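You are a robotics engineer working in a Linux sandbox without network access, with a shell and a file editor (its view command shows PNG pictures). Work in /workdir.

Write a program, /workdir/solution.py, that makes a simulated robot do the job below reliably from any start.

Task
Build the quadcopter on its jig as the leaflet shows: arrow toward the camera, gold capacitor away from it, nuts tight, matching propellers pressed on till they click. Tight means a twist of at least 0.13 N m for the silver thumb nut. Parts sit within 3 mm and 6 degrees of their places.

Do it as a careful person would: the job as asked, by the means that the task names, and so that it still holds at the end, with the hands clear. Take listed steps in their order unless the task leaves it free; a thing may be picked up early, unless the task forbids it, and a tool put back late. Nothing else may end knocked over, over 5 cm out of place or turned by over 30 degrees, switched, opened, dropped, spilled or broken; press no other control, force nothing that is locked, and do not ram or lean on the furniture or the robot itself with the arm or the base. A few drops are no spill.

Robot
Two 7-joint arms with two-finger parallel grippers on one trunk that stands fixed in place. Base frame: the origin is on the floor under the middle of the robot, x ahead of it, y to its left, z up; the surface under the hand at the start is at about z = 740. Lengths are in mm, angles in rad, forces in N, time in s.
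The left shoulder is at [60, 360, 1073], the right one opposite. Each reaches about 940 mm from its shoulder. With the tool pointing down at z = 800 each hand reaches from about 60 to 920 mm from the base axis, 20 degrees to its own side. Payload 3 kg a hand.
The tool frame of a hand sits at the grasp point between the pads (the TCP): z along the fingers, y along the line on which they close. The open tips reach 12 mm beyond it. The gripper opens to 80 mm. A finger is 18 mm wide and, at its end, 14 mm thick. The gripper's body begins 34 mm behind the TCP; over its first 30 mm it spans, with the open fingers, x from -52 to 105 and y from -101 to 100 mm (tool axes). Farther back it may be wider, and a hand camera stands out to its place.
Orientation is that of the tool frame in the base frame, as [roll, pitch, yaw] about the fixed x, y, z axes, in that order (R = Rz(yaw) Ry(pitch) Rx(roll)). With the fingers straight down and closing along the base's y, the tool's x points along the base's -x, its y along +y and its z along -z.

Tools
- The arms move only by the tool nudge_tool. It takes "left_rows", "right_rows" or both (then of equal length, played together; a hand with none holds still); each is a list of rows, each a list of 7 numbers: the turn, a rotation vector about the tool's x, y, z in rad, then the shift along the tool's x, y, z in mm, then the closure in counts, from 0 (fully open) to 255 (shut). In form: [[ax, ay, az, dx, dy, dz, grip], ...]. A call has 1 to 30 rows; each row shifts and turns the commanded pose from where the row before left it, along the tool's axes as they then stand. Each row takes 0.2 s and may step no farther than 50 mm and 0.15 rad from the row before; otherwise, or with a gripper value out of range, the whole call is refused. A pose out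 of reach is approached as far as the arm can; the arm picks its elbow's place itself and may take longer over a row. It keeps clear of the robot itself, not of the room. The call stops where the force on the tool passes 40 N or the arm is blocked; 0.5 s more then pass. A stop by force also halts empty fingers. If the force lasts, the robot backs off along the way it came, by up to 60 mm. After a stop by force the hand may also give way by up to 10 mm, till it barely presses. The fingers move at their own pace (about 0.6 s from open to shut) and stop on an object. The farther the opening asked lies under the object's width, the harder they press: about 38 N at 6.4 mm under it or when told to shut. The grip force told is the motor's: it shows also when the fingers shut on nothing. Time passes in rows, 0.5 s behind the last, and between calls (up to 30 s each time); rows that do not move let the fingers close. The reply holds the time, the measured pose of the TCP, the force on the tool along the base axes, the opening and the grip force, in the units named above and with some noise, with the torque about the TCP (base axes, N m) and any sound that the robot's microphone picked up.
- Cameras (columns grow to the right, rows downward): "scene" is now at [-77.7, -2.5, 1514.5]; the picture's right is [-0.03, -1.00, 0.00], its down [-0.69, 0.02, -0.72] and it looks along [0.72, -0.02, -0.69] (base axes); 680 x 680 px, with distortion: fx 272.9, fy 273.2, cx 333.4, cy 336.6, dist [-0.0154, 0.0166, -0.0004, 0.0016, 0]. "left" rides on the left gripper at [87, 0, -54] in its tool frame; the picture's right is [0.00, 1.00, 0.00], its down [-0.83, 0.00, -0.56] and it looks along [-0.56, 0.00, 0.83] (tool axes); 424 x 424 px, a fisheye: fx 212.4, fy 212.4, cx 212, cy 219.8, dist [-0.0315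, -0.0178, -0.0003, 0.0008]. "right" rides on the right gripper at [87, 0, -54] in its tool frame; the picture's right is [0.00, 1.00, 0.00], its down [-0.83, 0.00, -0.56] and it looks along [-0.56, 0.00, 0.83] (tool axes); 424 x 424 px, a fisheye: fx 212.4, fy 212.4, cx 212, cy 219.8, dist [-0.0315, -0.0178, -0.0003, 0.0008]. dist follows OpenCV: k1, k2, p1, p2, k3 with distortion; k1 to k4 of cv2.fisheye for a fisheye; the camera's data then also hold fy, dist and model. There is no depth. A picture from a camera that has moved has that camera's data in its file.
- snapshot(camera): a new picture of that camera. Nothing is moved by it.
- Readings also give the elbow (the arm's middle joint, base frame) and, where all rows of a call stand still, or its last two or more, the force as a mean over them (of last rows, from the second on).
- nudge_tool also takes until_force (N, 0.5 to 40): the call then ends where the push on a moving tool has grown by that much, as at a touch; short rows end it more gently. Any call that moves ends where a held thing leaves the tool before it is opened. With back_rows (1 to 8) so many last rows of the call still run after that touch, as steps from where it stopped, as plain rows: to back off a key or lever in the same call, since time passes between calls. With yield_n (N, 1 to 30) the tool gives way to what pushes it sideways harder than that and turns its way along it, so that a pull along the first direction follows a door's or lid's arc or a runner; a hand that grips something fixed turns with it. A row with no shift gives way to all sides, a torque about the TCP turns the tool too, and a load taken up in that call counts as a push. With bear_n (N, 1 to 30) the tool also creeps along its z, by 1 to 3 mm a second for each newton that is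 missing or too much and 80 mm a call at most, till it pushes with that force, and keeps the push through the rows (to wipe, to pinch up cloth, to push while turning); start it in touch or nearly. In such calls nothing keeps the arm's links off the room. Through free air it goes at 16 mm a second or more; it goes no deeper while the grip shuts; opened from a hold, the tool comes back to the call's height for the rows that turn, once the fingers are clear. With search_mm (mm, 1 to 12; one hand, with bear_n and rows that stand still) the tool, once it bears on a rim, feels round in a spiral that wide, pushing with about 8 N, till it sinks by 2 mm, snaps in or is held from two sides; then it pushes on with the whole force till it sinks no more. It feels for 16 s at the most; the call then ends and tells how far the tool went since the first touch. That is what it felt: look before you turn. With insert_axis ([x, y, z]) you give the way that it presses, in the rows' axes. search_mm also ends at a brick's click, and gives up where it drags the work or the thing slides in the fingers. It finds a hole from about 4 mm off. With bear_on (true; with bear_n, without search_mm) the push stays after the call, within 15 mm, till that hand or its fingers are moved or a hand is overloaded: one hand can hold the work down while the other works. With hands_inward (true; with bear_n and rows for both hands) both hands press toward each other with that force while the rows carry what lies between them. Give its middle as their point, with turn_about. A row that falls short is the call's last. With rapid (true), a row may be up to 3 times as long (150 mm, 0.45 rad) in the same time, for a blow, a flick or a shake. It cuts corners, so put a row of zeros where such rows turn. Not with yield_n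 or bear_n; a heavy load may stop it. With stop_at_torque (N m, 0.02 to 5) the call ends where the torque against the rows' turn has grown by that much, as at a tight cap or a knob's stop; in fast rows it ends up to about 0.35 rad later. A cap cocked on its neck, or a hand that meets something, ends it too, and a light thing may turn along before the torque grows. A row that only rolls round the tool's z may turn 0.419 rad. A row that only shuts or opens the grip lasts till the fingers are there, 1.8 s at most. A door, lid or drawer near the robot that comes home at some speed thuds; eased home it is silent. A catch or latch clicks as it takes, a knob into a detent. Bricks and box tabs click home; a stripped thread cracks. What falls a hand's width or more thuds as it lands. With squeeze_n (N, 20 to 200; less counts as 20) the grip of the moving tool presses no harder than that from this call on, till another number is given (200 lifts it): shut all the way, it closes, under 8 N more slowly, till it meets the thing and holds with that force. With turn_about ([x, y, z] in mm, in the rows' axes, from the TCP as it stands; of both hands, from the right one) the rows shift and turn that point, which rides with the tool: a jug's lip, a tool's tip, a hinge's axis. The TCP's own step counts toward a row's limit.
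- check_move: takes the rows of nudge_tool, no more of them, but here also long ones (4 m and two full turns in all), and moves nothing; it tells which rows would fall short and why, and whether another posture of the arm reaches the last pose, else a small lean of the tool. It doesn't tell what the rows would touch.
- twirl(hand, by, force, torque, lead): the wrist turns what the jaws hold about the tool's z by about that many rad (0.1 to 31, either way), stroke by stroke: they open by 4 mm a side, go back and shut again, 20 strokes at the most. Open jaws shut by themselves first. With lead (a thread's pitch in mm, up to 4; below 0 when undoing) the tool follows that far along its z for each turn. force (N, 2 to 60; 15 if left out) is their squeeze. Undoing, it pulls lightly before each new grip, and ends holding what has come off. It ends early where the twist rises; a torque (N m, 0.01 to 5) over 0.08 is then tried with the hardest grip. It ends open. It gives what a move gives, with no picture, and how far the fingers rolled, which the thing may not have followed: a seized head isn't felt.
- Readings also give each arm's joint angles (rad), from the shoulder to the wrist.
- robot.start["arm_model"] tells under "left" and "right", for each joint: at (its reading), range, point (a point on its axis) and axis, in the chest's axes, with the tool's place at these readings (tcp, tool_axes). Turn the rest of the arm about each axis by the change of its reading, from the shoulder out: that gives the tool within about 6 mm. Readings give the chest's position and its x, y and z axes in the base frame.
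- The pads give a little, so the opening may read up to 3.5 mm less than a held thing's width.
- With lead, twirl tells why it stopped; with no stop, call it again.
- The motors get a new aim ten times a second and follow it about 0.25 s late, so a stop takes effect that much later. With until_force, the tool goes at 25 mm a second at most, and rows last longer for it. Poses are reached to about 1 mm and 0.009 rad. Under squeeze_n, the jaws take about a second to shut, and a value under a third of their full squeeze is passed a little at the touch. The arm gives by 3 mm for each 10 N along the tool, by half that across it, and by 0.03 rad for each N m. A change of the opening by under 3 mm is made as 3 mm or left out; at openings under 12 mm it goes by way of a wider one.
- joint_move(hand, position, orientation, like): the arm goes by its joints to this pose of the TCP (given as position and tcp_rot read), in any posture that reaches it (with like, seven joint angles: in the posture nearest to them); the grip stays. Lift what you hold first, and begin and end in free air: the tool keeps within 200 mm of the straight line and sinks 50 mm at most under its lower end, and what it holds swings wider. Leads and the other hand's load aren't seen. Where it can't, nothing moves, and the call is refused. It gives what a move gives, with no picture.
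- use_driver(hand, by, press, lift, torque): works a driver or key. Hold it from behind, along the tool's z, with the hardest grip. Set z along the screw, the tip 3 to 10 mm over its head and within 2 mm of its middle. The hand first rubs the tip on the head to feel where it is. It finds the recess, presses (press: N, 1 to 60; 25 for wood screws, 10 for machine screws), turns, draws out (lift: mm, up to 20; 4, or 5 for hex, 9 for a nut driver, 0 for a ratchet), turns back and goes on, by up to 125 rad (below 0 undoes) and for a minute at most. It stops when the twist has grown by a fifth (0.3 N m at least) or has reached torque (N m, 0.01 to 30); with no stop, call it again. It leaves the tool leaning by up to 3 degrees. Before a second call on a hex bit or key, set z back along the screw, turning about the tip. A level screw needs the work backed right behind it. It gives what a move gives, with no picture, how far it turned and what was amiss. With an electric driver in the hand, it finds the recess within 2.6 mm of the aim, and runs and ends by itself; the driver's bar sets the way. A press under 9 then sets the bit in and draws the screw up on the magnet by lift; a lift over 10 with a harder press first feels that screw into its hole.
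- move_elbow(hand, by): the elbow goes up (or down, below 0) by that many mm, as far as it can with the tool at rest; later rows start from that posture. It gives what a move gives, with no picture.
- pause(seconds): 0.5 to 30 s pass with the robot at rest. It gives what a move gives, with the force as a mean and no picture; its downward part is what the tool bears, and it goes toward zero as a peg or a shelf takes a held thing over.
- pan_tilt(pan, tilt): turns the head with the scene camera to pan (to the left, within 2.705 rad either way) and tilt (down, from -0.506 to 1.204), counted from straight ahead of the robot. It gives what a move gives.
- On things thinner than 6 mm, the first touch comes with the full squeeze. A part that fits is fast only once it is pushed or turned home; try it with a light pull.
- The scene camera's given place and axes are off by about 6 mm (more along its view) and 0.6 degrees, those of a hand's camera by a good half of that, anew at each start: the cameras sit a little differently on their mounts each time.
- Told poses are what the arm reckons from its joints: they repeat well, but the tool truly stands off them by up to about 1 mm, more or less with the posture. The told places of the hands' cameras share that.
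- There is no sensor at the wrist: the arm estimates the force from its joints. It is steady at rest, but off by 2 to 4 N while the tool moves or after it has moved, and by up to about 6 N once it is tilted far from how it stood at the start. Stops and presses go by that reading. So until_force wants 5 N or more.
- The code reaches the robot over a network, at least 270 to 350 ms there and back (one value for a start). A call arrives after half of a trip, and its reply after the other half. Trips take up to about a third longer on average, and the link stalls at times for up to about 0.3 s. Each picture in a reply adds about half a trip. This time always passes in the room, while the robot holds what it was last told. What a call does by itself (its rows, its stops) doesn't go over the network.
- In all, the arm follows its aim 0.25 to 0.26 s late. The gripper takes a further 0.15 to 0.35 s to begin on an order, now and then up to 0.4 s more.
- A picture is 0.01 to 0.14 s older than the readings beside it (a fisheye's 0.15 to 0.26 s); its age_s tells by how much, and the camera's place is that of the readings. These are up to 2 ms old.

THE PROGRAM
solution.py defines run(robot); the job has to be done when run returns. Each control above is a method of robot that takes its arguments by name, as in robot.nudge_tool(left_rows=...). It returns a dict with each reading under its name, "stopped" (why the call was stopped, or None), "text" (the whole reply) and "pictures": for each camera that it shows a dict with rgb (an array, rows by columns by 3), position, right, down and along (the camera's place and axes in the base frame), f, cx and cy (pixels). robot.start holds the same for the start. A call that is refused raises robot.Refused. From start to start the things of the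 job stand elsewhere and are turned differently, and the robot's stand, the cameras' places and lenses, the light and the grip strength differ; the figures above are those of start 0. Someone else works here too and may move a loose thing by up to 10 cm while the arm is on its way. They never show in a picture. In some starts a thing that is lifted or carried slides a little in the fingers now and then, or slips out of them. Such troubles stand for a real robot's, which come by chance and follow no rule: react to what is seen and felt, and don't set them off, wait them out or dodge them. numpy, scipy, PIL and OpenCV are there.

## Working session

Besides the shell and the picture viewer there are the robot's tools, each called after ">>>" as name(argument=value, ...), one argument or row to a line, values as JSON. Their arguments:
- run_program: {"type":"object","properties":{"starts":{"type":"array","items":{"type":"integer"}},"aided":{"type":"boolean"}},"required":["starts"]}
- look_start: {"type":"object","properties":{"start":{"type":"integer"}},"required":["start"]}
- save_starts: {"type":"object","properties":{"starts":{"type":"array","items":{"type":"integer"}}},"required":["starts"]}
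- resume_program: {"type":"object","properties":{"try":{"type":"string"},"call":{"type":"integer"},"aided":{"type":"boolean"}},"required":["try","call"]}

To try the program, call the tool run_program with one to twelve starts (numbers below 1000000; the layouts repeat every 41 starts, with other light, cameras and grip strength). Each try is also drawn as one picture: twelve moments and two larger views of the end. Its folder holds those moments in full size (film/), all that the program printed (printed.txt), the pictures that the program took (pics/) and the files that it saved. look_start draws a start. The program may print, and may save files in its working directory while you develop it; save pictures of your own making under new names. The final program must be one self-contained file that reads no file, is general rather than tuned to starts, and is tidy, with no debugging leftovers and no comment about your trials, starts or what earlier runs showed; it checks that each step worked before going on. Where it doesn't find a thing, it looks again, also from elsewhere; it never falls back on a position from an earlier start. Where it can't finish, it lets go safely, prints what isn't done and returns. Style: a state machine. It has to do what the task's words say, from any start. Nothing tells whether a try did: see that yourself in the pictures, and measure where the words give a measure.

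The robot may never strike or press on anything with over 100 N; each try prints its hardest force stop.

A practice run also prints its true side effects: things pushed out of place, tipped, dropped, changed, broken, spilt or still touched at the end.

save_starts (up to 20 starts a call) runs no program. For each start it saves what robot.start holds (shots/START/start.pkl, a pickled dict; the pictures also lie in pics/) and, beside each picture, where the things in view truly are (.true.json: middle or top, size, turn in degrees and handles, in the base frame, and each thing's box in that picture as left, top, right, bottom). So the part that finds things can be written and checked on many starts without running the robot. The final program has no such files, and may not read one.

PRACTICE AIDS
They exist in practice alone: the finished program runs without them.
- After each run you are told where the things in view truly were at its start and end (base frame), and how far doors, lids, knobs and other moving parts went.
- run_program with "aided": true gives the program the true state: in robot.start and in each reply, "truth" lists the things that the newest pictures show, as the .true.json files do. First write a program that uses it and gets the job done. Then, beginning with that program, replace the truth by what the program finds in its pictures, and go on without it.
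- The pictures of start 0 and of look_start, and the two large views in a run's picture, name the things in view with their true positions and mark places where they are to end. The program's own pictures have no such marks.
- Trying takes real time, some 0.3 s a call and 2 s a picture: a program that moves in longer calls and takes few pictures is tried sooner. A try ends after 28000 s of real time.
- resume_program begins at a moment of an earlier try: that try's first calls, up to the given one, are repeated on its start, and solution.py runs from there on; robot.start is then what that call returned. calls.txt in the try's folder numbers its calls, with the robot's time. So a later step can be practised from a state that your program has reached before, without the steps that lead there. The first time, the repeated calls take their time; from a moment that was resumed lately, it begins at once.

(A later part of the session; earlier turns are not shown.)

```bash
cd /workdir; cat dev/mk.sh dev/ed.py; sed -n 1,420p src/f_job.py
```

```text
#!/bin/bash
# usage: mk.sh 'python code that updates CFG'
cd /workdir
cat src/*.py > solution.py
if [ "$1" != "final" ]; then python3 - "$1" <<'P'
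import sys
open('/workdir/solution.py','a').write(open('/workdir/dev/hooks.py').read().replace('#CFG#',sys.argv[1]))
P
fi
python3 -m py_compile solution.py && rm -rf __pycache__
def sub(p,a,b):
    p='/workdir/src/'+{'a':'a_geom','b':'b_models','c':'c_vision','d':'d_hand','e':'e_plan','f':'f_job'}[p]+'.py' if len(p)==1 else p
    s=open(p).read(); assert s.count(a)==1,(s.count(a),a); open(p,'w').write(s.replace(a,b))
def between(p,a,b,new):
    q='/workdir/src/'+{'a':'a_geom','b':'b_models','c':'c_vision','d':'d_hand','e':'e_plan','f':'f_job'}[p]+'.py'
    s=open(q).read(); i=s.index(a); j=s.index(b,i+1); open(q,'w').write(s[:i]+new+s[j:])
# ---------------------------------------------------------------- the job

TABLE_GUESS = 740.0
HOVER = 5.0                     # of a part over the posts that take it
TOUCH, SIDE_PUSH, PRESS = 7.0, 18.0, 33.0       # N
SNUG, FIRM = 0.2, 0.35          # N m
THREAD_PITCH = 0.8
# Where to try a part that doesn't go on at once, ahead of and beside where the pictures put its seat.
SHIFTS = [(0, 0), (-1.2, 0), (1.2, 0), (0, 1.1), (0, -1.1), (-2.2, 0), (2.2, 0)]
TRIES = 9
# Where to look over the table, for the left hand and mirrored for the right: x, y, heading, lean.
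SURVEY = [(620, 70, 0, 0), (660, 250, 0, 0), (660, 440, 0, 0), (840, 410, 0, 0.35), (850, 190, 0, 0.35)]
WIDER_SURVEY = [(760, 170, -1.3, 0), (760, 380, -1.3, 0), (680, 560, 0, 0), (840, 550, 0, 0.35), (760, 380, 1.0, 0)]
# How to look at one place from all sides: heading, lean.
SIDES = [(0, 0.45), (0, 0), (1.2, 0), (-1.2, 0.25), (-1.9, 0), (-3.0, -0.1)]


class Job:
    """The state machine. Each state is a method that returns the next one."""

    def __init__(self, robot):
        self.robot = robot
        self.hands = [Hand(robot, "left"), Hand(robot, "right")]
        self.hand = self.hands[0]
        self.steps = leaflet()
        self.arms, self.nuts = ([step_ for step_ in self.steps if step_.kind in kinds]
                                for kinds in (ARMS.values(), [NUT]))
        self.table = TABLE_GUESS
        self.jig = self.ground = None
        self.loose = []
        self.step = self.thing = self.move = None
        self.held = None        # the part's pose in the tool's frame
        self.seat = None        # where it is to go, as the hand that holds it sees it
        self.lost = None        # where a part was last, that is now unaccounted for
        self.mishaps = []
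        self.slack = False      # the present nut is to be left loose for a while
        self.tries = self.misses = self.rounds = 0

    def run(self):
        state = self.find_jig
        while state:
            try:
                state = state()
            except Dropped:
                state = self.recover
            except self.robot.Refused as refusal:
                print(f"The robot refused a call: {refusal}")
                state = None
        self.finish()

    # -------- what is known of the table

    def fixed(self):
        return [thing for thing in [self.jig] + [step.part for step in self.steps] if thing]

    def scene(self, *without):
        return [thing.shape for thing in self.fixed() + self.loose if thing not in without]

    def surroundings(self, *without):
        points = [thing.frame for thing in self.fixed() + self.loose if thing not in without]
        points += [self.ground.wood(), self.ground.leaflet(self.jig.place[0, 3] + 115)]
        return Surroundings(np.vstack(points), self.table, self.mishaps)

    def base(self):
        return self.step.base.part if self.step.base else self.jig

    def target(self):
        return self.base().place @ self.step.seat

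    def is_missing(self, kind):
        needed = sum(step.kind is kind and not step.part for step in self.steps)
        return needed > sum(thing.kind is kind for thing in self.loose)

    def is_seated(self, thing):
        seat = thing.kind.like(self.target(), thing.place)
        off = thing.middle - apply(seat, thing.kind.middle)
        return (length(off[:2]) < 2.7 and -5 < off[2] < self.step.play
                and length(step_of(inv(seat) @ thing.place)[3:]) < np.radians(5.5))

    def find_seated(self, views, place):
        """Take in a part that the views show on the present seat, about this place; tells whether there is one."""
        kind = self.step.kind
        sideways = 2 if kind in ARMS.values() or self.step.base else 0.6
        place, agreed = refine(views, place, kind.solids, self.scene(), [0.6, sideways, 2, 0.01, 0.01, 0.02])
        thing = Thing(kind, righted(place, kind.middle))
        if agreed < 0.35 or not self.is_seated(thing):
            return False
        self.loose.append(thing)
        for view in views:
            view.explain([thing.shape])
        return True

    def review(self, views):
        """Account for the known things in the views, and forget those that are gone from their places."""
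        for view in views:
            view.explain([thing.shape for thing in self.fixed()])
        for thing in list(self.loose):
            score = likeness([view for view in views if view.shows(thing.middle, 300)], thing.kind, thing.place)
            if score is not None and score < 0.08:
                self.loose.remove(thing)
        for view in views:
            view.explain([thing.shape for thing in self.loose])

    def add_missing(self, views):
        """Take in the parts that are unaccounted for, and the lie of the table."""
        for kind in filter(self.is_missing, KINDS):
            self.loose += discover(views, kind, self.scene(), self.table, tumbled=self.tries and kind is self.step.kind)
        for view in views:
            self.ground.add(view)

    def rests(self, thing, attitude=pose(), roominess=100):
        """The stations on the bare table where a part can be set down, cheapest first."""
        kind, surroundings = thing.kind, self.surroundings(thing)
        room = self.ground.bare(surroundings.points)
        spots = self.ground.points[::4, ::4][room[::4, ::4] > 25]
        spots = spots[np.min([length((spots - hand.shoulder)[:, :2]) for hand in self.hands], axis=0) < 770]
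        costs = (4 + roominess / np.minimum(room[self.ground.cells(spots)], 120)
                 + (length(spots - thing.middle) + length(spots - self.target()[:3, 3])) / 200)
        yaws = np.arange(0, 2 * np.pi if tilt_of(attitude) else kind.period or 0.1, np.pi / 4)
        for number, yaw in itertools.product(np.argsort(costs), yaws):
            place = flat(*spots[number], yaw) @ pose(-apply(attitude, kind.middle) * (1, 1, 0)) @ attitude
            if room[self.ground.cells(apply(place, kind.frame))].min() > 14:
                yield Station(kind, place, surroundings, costs[number])

    # -------- moves that several states make

    def park(self, hand):
        goal = tool_pose((640, 590 * hand.sign, self.table + 250), 0)
        if length((hand.tool - goal)[:3, 3]) > 20 and hand.travel(goal, self.table + 150):
            hand.unwind()

    def travel(self, hand, goal):
        """Go there over all that lies on the table, with the other hand out of the way."""
        self.park(self.hands[hand is self.hands[0]])
        top = max([self.table + BOLT_TOP] + [thing.frame[:, 2].max() for thing in self.fixed() + self.loose])
        bulk = [solid.corners for solid in hand_hull(SHUT, round(hand.opening))]
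        if hand.load:
            bulk.append(apply(self.held, self.thing.kind.frame))
        ups = np.linspace(hand.aim[2, :3], goal[2, :3], 5)
        lowest = (np.vstack(bulk) @ ups.T / length(ups)).min()
        return hand.travel(goal, top - lowest + (13 if hand.load else 40), pace=25 if hand.load else 40)

    def is_free(self, hand, tool, surroundings):
        return hand.spare_reach(tool) > 3 and surroundings.clearance(tool, SHUT, round(hand.opening)) > 8

    def tour(self, hand, tools):
        """The views from these poses."""
        hand.opening, views = OPEN, []
        for tool in tools:
            if self.ground is None or self.is_free(hand, tool, self.surroundings()):
                self.travel(hand, tool)
                views.append(hand.look())
        return views

    def overlook(self, hand, vantages):
        return self.tour(hand, [looking_at((x, y * hand.sign, self.table), heading * hand.sign, lean, 255)
                                for x, y, heading, lean in vantages])

    def circle(self, hand, point, distance, sides=SIDES):
        middle = (*point[:2], self.table + FRAME_TOP)
        return self.tour(hand, [looking_at(middle, heading * hand.sign, lean, distance) for heading, lean in sides])

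    def take_hold(self):
        """Lower the open fingers over the part and shut them; tells whether they are round it."""
        hand, pick = self.hand, self.move.pick
        hand.move(backed(pick, 40))
        if hand.move(backed(pick, 14), pace=5, until_force=TOUCH) and hand.move(pick, pace=2, until_force=TOUCH):
            hand.settle(pick)
        if length((hand.tool - pick)[:3, 3]) < 3.5:
            hand.set_fingers(SHUT)
        return abs(hand.gap - self.move.grip.width + 1) < 3

    def back_off(self):
        """Open the fingers a little, and draw the hand straight back."""
        self.hand.set_fingers(self.move.grip.opening)
        self.hand.move(backed(self.hand.aim, 42), pace=14)

    def holding(self, place):
        """The tool's pose that has the held part at this place."""
        return self.thing.kind.like(place, self.move.put @ self.held) @ inv(self.held)

    def above_seat(self):
        return (self.hand.tool @ self.held)[2, 3] - self.seat[2, 3]

    def retry(self, why, state=None):
        """Count a mishap, and go on with the given state or take the step up again from its start."""
        print(f"{self.step.name}: {why}")
        self.tries += 1
        return state or self.take_stock

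    # -------- getting to know the place

    def find_jig(self):
        for vantage in [(750, 30, 0, 0.1)] + SURVEY + WIDER_SURVEY:
            for hand in self.hands:
                found = discover(self.overlook(hand, [vantage]), JIG, [], self.table)
                if found:
                    self.jig = Thing(JIG, flat(*found[0].place[:2, 3], self.table, yaw_of(found[0].place)))
                    return self.calibrate
        print("The jig is nowhere to be seen.")
        return None

    def calibrate(self):
        places = []
        for hand in self.hands:
            views = self.circle(hand, self.jig.place[:3, 3], 165)
            result = calibrate(views, self.jig.place)
            result = result or calibrate(views + self.circle(hand, self.jig.place[:3, 3], 200), self.jig.place)
            if not result:
                print(f"The {hand.side} camera doesn't make out the jig.")
                return None
            hand.mount, self.jig.place = result
            places.append(self.jig.place)
        self.jig.place = places[0] @ step(step_of(inv(places[0]) @ places[1]) / 2)
        self.table = self.jig.place[2, 3]
        return self.survey

    def survey(self):
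        views = [view for hand in self.hands[::-1] for view in self.overlook(hand, SURVEY)]
        self.ground = Ground(self.table)
        self.review(views)
        self.add_missing(views)
        return self.next_step

    # -------- finding a part

    def next_step(self):
        if self.step in self.nuts and all(nut.part for nut in self.nuts):
            return self.straighten_arm if self.slack else self.true_up
        self.step = next((step_ for step_ in self.steps if not step_.part), None)
        self.tries, self.lost, self.mishaps = 0, None, []
        return self.step and self.take_stock

    def take_stock(self):
        return self.search if self.is_missing(self.step.kind) else self.choose_part

    def search(self):
        """Look from more and more places until all parts of the wanted kind are accounted for."""
        hands = sorted(self.hands, key=lambda hand: hand is not self.hand)
        rounds = [(self.circle, hand, self.lost, 190) for hand in hands if self.lost is not None]
        rounds += [(self.overlook, hand, vantages) for vantages in (SURVEY, WIDER_SURVEY) for hand in hands]
        rounds += [(self.circle, hand, self.jig.place[:3, 3] + (0, 70 * hand.sign, 0), 190) for hand in hands]
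        for look, *where in rounds:
            views = look(*where)
            self.review(views)
            near = [view for view in views if view.shows(self.target()[:3, 3], 260)]
            if near and not any(self.is_seated(thing) for thing in self.loose if thing.kind is self.step.kind):
                self.find_seated(near, raised(self.target(), self.step.play - 2.5))
            self.add_missing(views)
            if not self.is_missing(self.step.kind):
                break
        return self.choose_part

    def choose_part(self):
        """Settle which part goes on next and how, unless one sits on the seat already."""
        step_, target = self.step, self.target()
        things = sorted((thing for thing in self.loose if thing.kind is step_.kind),
                        key=lambda thing: (not self.is_seated(thing), length(thing.middle - self.jig.middle)))
        seated = things and self.is_seated(things[0])
        if seated and step_.fast:
            step_.part = things[0]
            self.loose.remove(step_.part)
            return self.next_step
        if self.tries >= TRIES:
            return None
        choices = [(hand, grip) for grip in grips(step_.kind) for hand in self.hands]
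        for self.thing in things[:1] if seated else things:
            surroundings = self.surroundings(self.thing)
            source, seat = (Station(step_.kind, place, surroundings) for place in (self.thing.place, target))
            if seated:
                # A nut is turned about the hand's axis, so only the upright grip will do.
                self.move = link(source, source, choices[:2] if step_.kind is NUT else choices, 90)
            else:
                self.move = tilt_of(self.thing.place) < 0.02 and plan(choices, source, seat, self.rests(self.thing))
                self.move = self.move or salvage(self.hands, self.thing, source,
                                                 partial(self.rests, self.thing, roominess=3000))
            if self.move:
                self.hand = self.move.hand
                return self.measure_part
        self.loose = [thing for thing in self.loose if thing not in things]
        self.tries += 2
        return self.retry("there is no way to take the part where it lies" if things else "the part isn't to be seen")

    def measure_part(self):
        """Look at the part from two sides, the second time from right over the grip."""
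        hand, thing, kind, move = self.hand, self.thing, self.thing.kind, self.move
        hand.opening = move.grip.opening
        above, surroundings = backed(move.pick, 45), self.surroundings()
        level = flat(0, 0, 0, heading_of(above))
        aside = [pose(apply(level, shift)) @ above for shift in
                 ((70, 0, 20), (50, 0, 45), (0, 60, 15), (0, -60, 15), (-15, 60, 40), (-15, -60, 40), (-50, 0, 20))]
        aside = next((tool for tool in aside if self.is_free(hand, tool, surroundings)), raised(above, 60))
        self.travel(hand, aside)
        views = [hand.look()]
        hand.move(pose((*above[:2, 3], aside[2, 3]), above[:3, :3]), above)
        views.append(hand.look())
        self.loose.remove(thing)
        self.review(views)
        sway = kind.sway * (tilt_of(thing.place) > 0.02)
        place, agreed = pinpoint(views, kind, climb(views, kind, [thing.place], self.table - 1, sway), self.scene(), sway)
        if agreed < AGREED or (likeness(views[-1:], kind, place) or 1) < 0.08:
            self.mishaps.append(move.pick)
            self.lost, state = thing.middle, self.retry("the part isn't where it was seen")
            self.add_missing(views)
            return state
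        place = raised(place, max(self.table - 0.3 - apply(place, kind.frame)[:, 2].min(), 0))
        pick = kind.like(place, thing.place) @ inv(thing.place) @ move.pick
        # The hand keeps its slant, and its fingers stay over the table.
        pick[:3, :3] = (flat(0, 0, 0, heading_of(pick) - heading_of(move.pick)) @ move.pick)[:3, :3]
        pick = raised(pick, max(self.table - 0.3 - tip_height(pick, move.grip.opening), 0))
        change, move.pick, thing.place = step_of(inv(move.pick) @ pick), pick, place
        self.loose.append(thing)
        for view in views:
            view.explain([thing.shape])
        self.add_missing(views)
        if np.abs(change / ([5] * 3 + [0.1] * 3)).max() > 1 or not self.is_clear(pick):
            return self.retry("the part lies differently than it seemed")
        return self.grasp

    def is_clear(self, pick):
        grip = self.move.grip
        return self.surroundings(self.thing).clearance(pick, grip.width, grip.opening) > -1.5

    # -------- moving a part

    def grasp(self):
        hand, thing, grip, pick = self.hand, self.thing, self.move.grip, self.move.pick
        if not self.take_hold():
            self.mishaps.append(pick)
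            self.back_off()
            return self.retry("the fingers didn't get round the part as they should")
        self.held = inv(hand.tool) @ thing.kind.like(thing.place, pick @ inv(grip.tool))
        self.held[1, 3] = inv(grip.tool)[1, 3]
        hand.load, self.misses = grip.width, 0
        self.loose.remove(thing)
        if self.is_seated(thing):
            self.seat = self.target()
            return self.press_home if self.step.base else self.slacken if self.slack else self.tighten
        hand.move(raised(hand.aim, 12), pace=4)
        return self.set_down if self.move.aside else self.carry

    def recover(self):
        """Get the empty hand clear of where the part fell."""
        self.lost = self.hand.tool[:3, 3]
        self.back_off()
        return self.retry("the part slipped out of the fingers")

    def set_aside(self):
        """Find a rest for the part in the fingers."""
        self.thing.place = self.hand.tool @ self.held
        self.move.put = (best_put(self.rests(self.thing), self.hand, self.move.grip) or (0, self.move.pick))[1]
        return self.set_down

    def set_down(self):
        hand, put = self.hand, self.move.put
        self.travel(hand, raised(put, 16))
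        if not hand.move(raised(put, 1), pace=1.5, until_force=TOUCH):
            hand.move(raised(hand.aim, 1.5))
        self.thing.place = put @ inv(self.move.grip.tool)
        if self.move.grip.rest is None:
            self.loose.append(self.thing)
        else:
            self.lost = self.thing.middle
        self.back_off()
        self.tries += 0.5
        return self.take_stock

    def carry(self):
        if self.travel(self.hand, raised(self.holding(self.target()), self.step.post + HOVER)):
            return self.align
        self.mishaps.append(self.move.put)
        return self.retry("the hand didn't get over the seat", self.set_aside)

    # -------- fitting a part

    def check_hold(self, view):
        """Bring the part's pose in the fingers up to date; tells whether it is still held squarely."""
        solids, place, pads = self.thing.kind.solids, view.tool @ self.held, view.tool @ pose((0, 0, 6))
        # The hand's own camera can't tell how a round part leans toward it.
        pivot = 0.06 if self.thing.kind.period else 0.002
        fits = [refine([view], place, solids, [], [0.3, 0.5, 0.3, 0.01, pivot / 6, 0.02], pads, (5, 3, 2))]
        for slide in (0, 3, 6):
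            slid, agreed = refine([view], raised(place, -slide), solids, [], [0.7, 0.5, 2, 0.01, pivot, 0.02], pads)
            fits.append((slid, agreed - 0.12))
        place, agreed = max(fits, key=lambda fit: fit[1])
        if agreed > 0.3:
            self.held = inv(view.tool) @ place
        return agreed > 0.3 and length(step_of(self.held @ self.move.grip.tool)[3:]) < 0.14

    def align(self):
        """Put the part right over its posts, by pictures that show both."""
        hand, base, views = self.hand, self.base(), []
        start, spreads = hand.aim, [0.4] * 3 + [0.001] * 3
        if self.step.base:
            # The blades hide the motor, and its arm has some play on the bolt.
            spreads = [0.6, 2, 0.4, 0.001, 0.001, 0.02]
            for side in (22, -22):
                hand.move(raised(start @ pose((0, side, 0)), 6), pace=20)
                views.append(hand.look())
            hand.move(start, pace=20)
        views.append(hand.look())
        if not self.check_hold(views[-1]):
            return self.retry("the part has slid in the fingers", self.set_aside)
        for view in views:
            view.hand = view.tool, view.hand[1] + [solid.moved(self.held) for solid in self.thing.kind.solids]
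        place, agreed = refine(views, base.place, base.kind.solids, self.scene(base), spreads)
        if self.step.base and agreed > AGREED:
            base.place = place
        self.seat = (place if agreed > AGREED else base.place) @ self.step.seat
        hover = raised(self.holding(self.seat), self.step.post + HOVER)
        hand.move(hover)
        hand.settle(hover)
        return self.insert

    def sinks(self):
        """Lower the part again and again, so that a chamfer can lead it; tells whether it gets down to its seat."""
        stalls = 0
        while stalls < 2 and self.above_seat() > self.step.play:
            height = self.above_seat()
            self.hand.move(raised(self.hand.aim, -height - 2), pace=1.5, until_force=TOUCH)
```

```bash
cd /workdir; sed -n 420,560p src/f_job.py; cat dev/hooks.py
```

```text
            self.hand.move(raised(self.hand.aim, -height - 2), pace=1.5, until_force=TOUCH)
            stalls += height - self.above_seat() < 0.5
        return stalls < 2 and length((self.hand.tool @ self.held - self.seat)[:2, 3]) < 3.5

    def insert(self):
        """Lower the part onto its posts; where it lands on their tops, try it a little to each side."""
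        hand, step_, start = self.hand, self.step, self.hand.aim
        for ahead, aside in SHIFTS:
            shifted = pose(apply(flat(0, 0, 0, heading_of(start)), (ahead, aside, 0))) @ start
            hand.settle(shifted)
            if self.sinks():
                return self.press_home if step_.base else self.let_go
            hand.move(raised(hand.aim, start[2, 3] - hand.aim[2, 3]), pace=3)
        self.misses += 1
        return self.retry("the part doesn't go down on its posts", self.align if self.misses < 2 else self.set_aside)

    def press_home(self):
        """Press the propeller down harder and harder till it clicks, giving way to what pushes sideways."""
        hand = self.hand
        hand.heard = ""
        for _ in range(16):
            free = hand.move(pose((*0.08 * hand.force[:2], -2.5)) @ hand.aim, pace=1)
            if "snap" in hand.heard or hand.force[2] > PRESS or not free:
                break
        hand.stay(2)
        for _ in range(5):
            if hand.force[2] > TOUCH:
                hand.move(raised(hand.aim, 0.45 * hand.force[2]), pace=2)
        self.step.fast = "snap" in hand.heard
        return self.let_go if self.step.fast else self.retry("the propeller didn't click", self.let_go)

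    def tighten(self):
        """Turn the nut till it has resisted twice in a row, then give it a last stroke with the hardest grip."""
        hand, total, stops = self.hand, 0, 0
        while total < 70 and stops < 2:
            rolled, resisted = hand.twirl(by=5 if stops else 31, force=30, torque=SNUG, lead=THREAD_PITCH)
            total += max(rolled, 3)
            stops = (stops * (rolled < 1) + 1) * resisted
        if stops < 2:
            return self.retry("the nut doesn't get tight", self.let_go)
        hand.twirl(by=1.2, force=60, torque=FIRM)
        self.step.fast, self.step.play = True, 2.5
        return self.let_go

    def slacken(self):
        self.hand.twirl(by=-1.5, force=60, lead=-THREAD_PITCH)
        self.step.fast = True
        return self.let_go

    def let_go(self):
        self.thing.place = raised(self.seat, np.clip(self.above_seat(), 0, self.step.play - 2.5))
        self.back_off()
        return self.inspect

    def inspect(self):
        """See where the part has ended."""
        if self.find_seated([self.hand.look()], self.thing.place):
            return self.choose_part
        self.lost = self.thing.middle
        return self.retry("the part doesn't seem to sit on its seat")

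    # -------- setting the motor arms straight

    def motor_offsets(self):
        """How far the motors stand aside: of their places on the frame, and of their places on the jig."""
        views = self.circle(self.hand, self.jig.place[:3, 3], 200, SIDES[:3])
        for arm in self.arms:
            place, agreed = refine(views, arm.part.place, arm.kind.solids, self.scene(arm.part),
                                   [0.6, 3, 0.4, 0.001, 0.001, 0.03])
            arm.part.place = place if agreed > AGREED else arm.part.place
        frame, _ = refine(views, self.jig.place, FRAME, self.scene(self.jig) + [(self.jig.place, STAND)],
                          [0.5, 0.5, 0.5, 0.001, 0.001, 0.02])
        return np.array([[(inv(base @ arm.seat) @ arm.part.place)[1, 3] for arm in self.arms]
                         for base in (frame, self.jig.place)])

    def push_motor(self, arm, offset):
        """Take a motor arm by its motor, and push it across by as much as it is off."""
        station = Station(MOTOR, arm.place, self.surroundings(arm))
        move = link(station, station, [(hand, grip) for grip in grips(MOTOR) for hand in self.hands], 90)
        if not move:
            return
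        self.move, self.hand, hand = move, move.hand, move.hand
        hand.opening = move.grip.opening
        if self.travel(hand, backed(move.pick, 40)) and self.take_hold():
            start, at_rest, way = hand.tool, hand.force, -np.sign(offset) * arm.place[:3, 1]
            for _ in range(16):
                hand.move(pose(1.5 * way) @ hand.aim)
                push = (at_rest - hand.force) @ way
                if push > SIDE_PUSH or (hand.tool - start)[:3, 3] @ way - 0.06 * push > abs(offset) - 0.3:
                    break
            hand.move(pose(-0.3 * max(push - 3, 0) * way) @ hand.aim)
        self.back_off()

    def rework(self, nut):
        """Take a nut up again: to slacken it, or to tighten it after that."""
        self.loose.append(nut.part)
        self.step, self.slack, self.tries = nut, not self.slack, 0
        nut.part, nut.fast = None, False
        return self.choose_part

    def true_up(self):
        """Turning the nuts shakes the motor arms on their bolts: slacken the nut of any that has ended crooked."""
        offsets = np.abs(self.motor_offsets()[0])
        self.rounds += 1
        return self.rework(self.nuts[offsets.argmax()]) if offsets.max() > 2 and self.rounds <= 5 else self.centre_frame

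    def straighten_arm(self):
        corner = self.nuts.index(self.step)
        for _ in range(5):
            offset = self.motor_offsets()[0, corner]
            if abs(offset) < 0.9:
                break
            self.push_motor(self.arms[corner].part, offset)
        return self.rework(self.step)

    def centre_frame(self):
        """The nuts also leave the frame turned as far as the jig lets it."""
        for _ in range(3):
            offsets = self.motor_offsets()[1]
            askew = (offsets.max() + offsets.min()) / 2
            if abs(askew) < 0.8:
                break
            self.push_motor(self.arms[-1].part, askew)
        self.step = None
        return self.next_step

    def finish(self):
        hand = self.hand
        if hand.load:
            hand.load = 0
            hand.move(raised(hand.aim, self.table - hand.aim[2, 3]), pace=4, until_force=TOUCH)
            self.back_off()
        for hand in self.hands:
            self.park(hand)
        undone = [step.name for step in self.steps if not step.part or (self.slack and step is self.step)]
        print("Not done: " + ", ".join(undone) if undone else "The quadcopter is built.")


def run(robot):
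    Job(robot).run()


# ======== development hooks
import pickle, time, os, sys, builtins
np.set_printoptions(precision=2, suppress=True, linewidth=200)
CFG = dict(stop=None, resume=None, skip=[], only=None)
#CFG#
_LOG = open('log.txt', 'w')
def dbg(*a):
    builtins.print(*a, file=_LOG, flush=True)
def print(*a):
    dbg('   PRINT', *a); builtins.print(*a)
def fmt(m):
    v = step_of(m); return np.r_[v[:3], np.degrees(v[3:])]
class Spy:
    def __init__(s, robot):
        s.r = robot; s.start = robot.start; s.n = CFG.get('call0', 0); s.truth = robot.start.get('truth'); s.pics = []
    def __getattr__(s, name):
        f = getattr(s.r, name)
        if not callable(f) or isinstance(f, type): return f
        def call(**k):
            r = f(**k); s.n += 1
            if 'truth' in r: s.truth = r['truth']
            if name == 'snapshot':
                s.last = (s.n, r['pictures'][k['camera']])
                return r
            side = k.get('hand') or ('left' if 'left_rows' in k else 'right')
            extra = {a: b for a, b in r.items() if a not in ('text', 'pictures', 'truth', 'clock', 'chest position', 'chest axes', 'head pan, tilt', 'arm_model') and not a.startswith(('left_', 'right_')) and 'joints allow' not in a and b is not None}
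            opts = {a: b for a, b in k.items() if not a.endswith('_rows')}
            extra.pop('stops so far', None)
            q = r.get(side + '_joint angles')
            if q and (abs(q[2]) > 1.1 or q[1] < 0) and s.n > 3: extra['q'] = q
            if opts or extra or CFG.get('verbose') or _NOW[0] in ('press_home',) or _PUSH[0]:
                dbg(f'   #{s.n} t{r.get("clock")} {name} {opts} -> p{r.get(side+"_position")} F{r.get(side+"_force")} M{r.get(side+"_moment")} g{r.get(side+"_finger_gap")}/{r.get(side+"_gripper_force")}', {a: str(b)[:(60 if 'as much as was asked' in str(b) else 400)] for a, b in extra.items()})
            return r
        return call
_refine = refine
def refine(views, place, solids, others, spreads, axes=None, reaches=(6, 4, 2.5, 2)):
    out, agreed = _refine(views, place, solids, others, spreads, axes, reaches)
    name = [k.name for k in KINDS + [JIG] if k.solids is solids] or ['frame']
    dbg('   refine', name, [getattr(v, 'n', 0) for v in views], 'd', fmt(inv(place) @ out), 'at', fmt(out)[[0, 1, 2, 5]], f'tilt {np.degrees(tilt_of(out)):.0f} agreed {agreed:.2f}')
    _FITS.append(dict(views=[(getattr(v, 'n', 0), v.camera, v.tool, getattr(v, 'gap', 80)) for v in views], place=place, out=out, kind=name, spreads=spreads, agreed=agreed, axes=axes,
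                      others=[(p, [k.name for k in KINDS + [JIG] if k.solids is s]) for p, s in others]))
    return out, agreed
_FITS = []; _NOW = ['']
_look = Hand.look
def look(self):
    v = _look(self); v.n = self.robot.last[0]; v.gap = self.gap
    _VIEWS.append((v.n, self.side, self.gap, self.mount, self.robot.truth))
    return v
_VIEWS = []
Hand.look = look
_RNG = np.random.default_rng(CFG.get('seed', int(time.time() * 1e3) % 100000 + os.getpid()))
_DROP = dict(arm=False, done=set())
_play = Hand._play
def play(self, poses, **options):
    if _DROP['arm'] and len(poses) > 4:
        _DROP['arm'] = False
        k = int(_RNG.integers(2, min(len(poses), 25)))
        if CFG.get('spin'):
            k = max(k // 2, 2); _play(self, poses[:k]); a = _RNG.uniform(0, 6.28)
            self.move(raised(self.aim, 45)); g = self.aim @ spin(np.array([np.cos(a), np.sin(a), 0]) * _RNG.uniform(*CFG['spin']))
            self.move(g); poses = [self.aim] * 8; k = 1
        chain = [self.aim] + poses[:k + 3]
        rows = [[*map(float, np.roll(step_of(inv(a) @ b), 3)), 255 if i < k else 60] for i, (a, b) in enumerate(zip(chain, chain[1:]))]
        rows += [[0] * 6 + [60]] * 2
        self.aim = chain[-1]
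        self._read(self.robot.nudge_tool(**{f'{self.side}_rows': rows}))
        self.opening = self.gap
        dbg(f'   INDUCED DROP at row {k} of {len(poses)}', poses[min(k + 1, len(poses) - 1)][:3, 3])
        raise Dropped
    return _play(self, poses, **options)
Hand._play = play
_twirl = Hand.twirl
def twirl(self, **options):
    if CFG.get('notwirl'):
        self.set_fingers(30); return 0.1, True
    def nuts():
        self.look(); return [(t['centre'][2], t['yaw']) for t in self.robot.truth or [] if 'nut' in t['name'] and length(np.subtract(t['centre'], self.tool[:3, 3])) < 25]
    before = nuts() if self.load and self.robot.truth else ''
    out = _twirl(self, **options)
    if self.robot.truth: dbg('   NUT', before, out, nuts())
    return out
Hand.twirl = twirl
_offsets = Job.motor_offsets
def motor_offsets(self):
    out = _offsets(self)
    dbg('   OFFSETS frame', out[0], 'jig', out[1], 'slack', self.slack, 'round', self.rounds)
    if self.robot.truth: dbg('   TRUTH', [(t['name'][:6], t['centre'][:2], t['yaw']) for t in self.robot.truth if 'arm' in t['name'] or 'plate' in t['name']])
    return out
Job.motor_offsets = motor_offsets
_PUSH = [False]; _push = Job.push_motor
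def push_motor(self, arm, offset):
    dbg('   PUSH', fmt(arm.place)[:2], round(offset, 2)); _PUSH[0] = CFG.get('pushlog'); _push(self, arm, offset); _PUSH[0] = False
Job.push_motor = push_motor
class Pk(pickle.Pickler):
    def persistent_id(s, o):
        if isinstance(o, Kind): return ('kind', o.name)
        if isinstance(o, Spy): return ('robot',)
        if isinstance(o, type) and o.__name__ in ('Job', 'Hand', 'Thing', 'Step', 'Ground', 'Move', 'Grip', 'View', 'Solid', 'Hold'): return ('class', o.__name__)
class Up(pickle.Unpickler):
    def persistent_load(s, i):
        if i[0] == 'kind': return [k for k in KINDS + [JIG] if k.name == i[1]][0]
        if i[0] == 'robot': return s.robot
        return globals()[i[1]]
def save(job, state, path):
    with open(path, 'wb') as f: Pk(f).dump((job, state))
def run(robot):
    if CFG.get('auto'):
        c = [(abs(float(l.split()[1]) - robot.start['clock']), r, int(l.split()[0])) for r in CFG['auto'] for l in open(f'/workdir/runs/{r}/calls.txt') if l[0].isdigit() and os.path.exists(f"/workdir/runs/{r}/states/{l.split()[0]}_{CFG.get('state', 'choose_part')}.pkl")]
        _, r, n = min(c); CFG.update(call0=n, resume=f"/workdir/runs/{r}/states/{n}_{CFG.get('state', 'choose_part')}.pkl"); dbg('AUTO', min(c))
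    spy = Spy(robot); t0 = time.time(); first = None
    if CFG['resume']:
        u = Up(open(CFG['resume'], 'rb')); u.robot = spy; job, name = u.load()
        exec(CFG.get('patch', '')); state = getattr(job, name)
    else:
        job = Job(spy); state = job.find_jig
    os.makedirs('states', exist_ok=True)
    try:
        while state:
            name = _NOW[0] = state.__name__
            dbg(f'[{spy.n}] {name} {job.step.name if job.step else ""} ({time.time()-t0:.0f}s cpu {time.process_time():.0f})')
            if name in ('align', 'insert', 'tighten', 'press_home', 'choose_part', 'search', 'recover', 'inspect', 'survey', 'measure_part', 'true_up', 'straighten_arm') or not job.step: save(job, name, f'states/{spy.n}_{name}.pkl')
            if name == 'measure_part' and first is None: first = job.step
            if CFG['stop'] and eval(CFG['stop']): return
            if name == 'carry' and CFG.get('drop') and job.step.name not in _DROP['done']:
                _DROP['done'].add(job.step.name); _DROP['arm'] = bool(eval(CFG['drop']))
            try:
                state = state()
            except Dropped:
                dbg('   DROPPED', job.step.name, name, job.hand.tool[:3, 3]); state = job.recover
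            except robot.Refused as e:
                print('REFUSED', e); state = None
            if name == 'calibrate':
                for h in job.hands: dbg('   mount', fmt(inv(MOUNT) @ h.mount))
                dbg('   jig', fmt(job.jig.place))
            if name in ('survey', 'search'):
                for t in job.loose:
                    if name == 'survey' or t.kind is job.step.kind: dbg('   ', t.kind.name, fmt(t.place)[[0, 1, 2, 5]], f'tilt {np.degrees(tilt_of(t.place)):.0f}')
                if CFG['only'] and name == 'survey': job.steps = [s for s in job.steps if any(o in s.name for o in CFG['only'])]
            if name == 'choose_part' and state and state.__name__ == 'measure_part':
                m = job.move; dbg('   plan', m.hand.side, 'grip', fmt(inv(tool_pose((0,0,0),0)) @ m.grip.tool), f'open {m.grip.opening - m.grip.width:.0f} cost {m.cost:.1f}', f'ASIDE {m.put[:3,3]}' if m.aside else '', f'twist {np.degrees(m.hand.twist(m.pick)):.0f} spare {m.hand.spare_reach(m.pick):.0f}')
            if name == 'grasp' and job.hand.load: dbg('   held', fmt(job.held @ job.move.grip.tool), 'gap', job.hand.gap)
            if name in ('align', 'insert', 'press_home') and job.hand.load and job.held is not None and job.seat is not None: dbg('   part vs seat', fmt(inv(job.thing.kind.like(job.seat, job.hand.tool @ job.held)) @ job.hand.tool @ job.held), 'held', fmt(job.held @ job.move.grip.tool))
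        dbg(f'[{spy.n}] finish')
        job.finish()
    finally:
        pickle.dump((_FITS, _VIEWS), open('fits.pkl', 'wb'))
```

```bash
cd /workdir; ls runs | tail -20; cat dev/tw.sh; dev/tw.sh 038_start14 | head -60; nproc; uptime
```

```text
028_start87
028_start88
029_start79
030_start85
031_start87
032_start87
033_start87
034_start87
035_start87
036_start87
037_start87
038_start14
038_start17
038_start18
038_start19
038_start22
038_start23
038_start25
038_start26
039_start23
#!/bin/bash
grep -E "twirl|\] tighten|\] slacken|PRINT|joint_move|NUT" /workdir/runs/$1/log.txt | sed -E "s/'hand': //; s/, 'lead': -?0.8//; s/ \([0-9]+s cpu.*//; s/'fingers rolled'/r/; s/'stopped': //; s/ F\[[^]]*\]//; s/the twist at the wrist rose to the torque asked for/STOP/; s/'force'/f/; s/'torque'/tq/; s/'strokes'/n/; s/ t[0-9.]+ twirl//" | cut -c1-190
[334] tighten far left nut
   #335 {'left', 'by': 31, f: 30, tq: 0.2} -> p[782.0, 31.7, 820.0] M[-0.05, 0.11, 0.08] g29.0/0.0 {r: '19.548', n: '7'}
   #336 {'left', 'by': 31, f: 30, tq: 0.2} -> p[781.4, 31.8, 818.0] M[0.0, 0.17, 0.12] g29.0/0.1 {r: '15.708', n: '6'}
   #337 {'left', 'by': 31, f: 30, tq: 0.2} -> p[781.5, 31.0, 817.5] M[0.15, -0.02, 0.18] g29.0/0.2 {'STOP', r: '2.356', n: '3'}
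   #338 {'left', 'by': 5, f: 30, tq: 0.2} -> p[781.3, 30.5, 817.7] M[0.1, 0.07, 0.1] g29.0/0.0 {'STOP', r: '0.035', n: '2'}
   #339 {'left', 'by': 1.2, f: 60, tq: 0.35} -> p[782.0, 30.8, 817.7] M[0.03, 0.03, 0.09] g28.8/0.1 {r: '1.204', n: '2'}
[371] tighten far right nut
   #372 {'right', 'by': 31, f: 30, tq: 0.2} -> p[781.9, -32.7, 821.2] M[-0.02, -0.25, -0.02] g29.0/0.1 {r: '17.104', n: '6'}
   #373 {'right', 'by': 31, f: 30, tq: 0.2} -> p[781.9, -32.5, 819.2] M[0.1, 0.01, -0.02] g29.0/0.2 {r: '15.708', n: '6'}
   #374 {'right', 'by': 31, f: 30, tq: 0.2} -> p[782.1, -32.2, 818.5] M[-0.11, -0.16, -0.01] g29.0/0.1 {'STOP', r: '4.992', n: '4'}
   #375 {'right', 'by': 5, f: 30, tq: 0.2} -> p[782.1, -32.3, 818.5] M[-0.08, -0.06, 0.14] g29.0/0.1 {'STOP', r: '0.035', n: '2'}
   #376 {'right', 'by': 1.2, f: 60, tq: 0.35} -> p[782.5, -33.3, 818.2] M[-0.16, -0.16, 0.03] g28.8/0.1 {r: '1.204', n: '2'}
[409] tighten near right nut
   #410 {'right', 'by': 31, f: 30, tq: 0.2} -> p[718.0, -32.5, 822.9] M[0.01, -0.18, 0.06] g29.0/0.0 {r: '17.802', n: '7'}
   #411 {'right', 'by': 31, f: 30, tq: 0.2} -> p[718.4, -32.6, 821.3] M[-0.05, -0.36, -0.03] g29.0/0.0 {r: '15.708', n: '6'}
   #412 {'right', 'by': 31, f: 30, tq: 0.2} -> p[718.1, -33.0, 820.9] M[0.1, -0.19, 0.12] g29.0/0.2 {'STOP', r: '4.555', n: '4'}
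   #413 {'right', 'by': 5, f: 30, tq: 0.2} -> p[717.8, -31.8, 821.1] M[-0.02, -0.09, 0.13] g29.0/0.2 {'STOP', r: '0.524', n: '2'}
   #414 {'right', 'by': 1.2, f: 60, tq: 0.35} -> p[717.9, -32.1, 821.2] M[-0.1, -0.28, -0.12] g28.8/0.1 {r: '1.204', n: '2'}
[446] tighten near left nut
   #447 {'left', 'by': 31, f: 30, tq: 0.2} -> p[717.6, 31.2, 820.1] M[0.16, -0.04, 0.0] g29.0/0.0 {r: '19.373', n: '7'}
   #448 {'left', 'by': 31, f: 30, tq: 0.2} -> p[717.5, 31.1, 818.7] M[0.07, 0.09, 0.04] g29.0/0.0 {r: '15.708', n: '6'}
   #449 {'left', 'by': 31, f: 30, tq: 0.2} -> p[718.3, 32.1, 818.4] M[0.15, -0.03, -0.09] g29.0/0.0 {'STOP', r: '2.356', n: '3'}
   #450 {'left', 'by': 5, f: 30, tq: 0.2} -> p[718.6, 32.0, 818.3] M[0.11, -0.1, 0.01] g29.0/0.0 {'STOP', r: '0.576', n: '2'}
   #451 {'left', 'by': 1.2, f: 60, tq: 0.35} -> p[718.8, 31.8, 818.1] M[0.19, 0.03, 0.02] g29.1/0.1 {r: '1.204', n: '2'}
   PRINT The quadcopter is built.
2
 06:13:28 up 16:17,  0 users,  load average: 0.08, 0.11, 0.04
```

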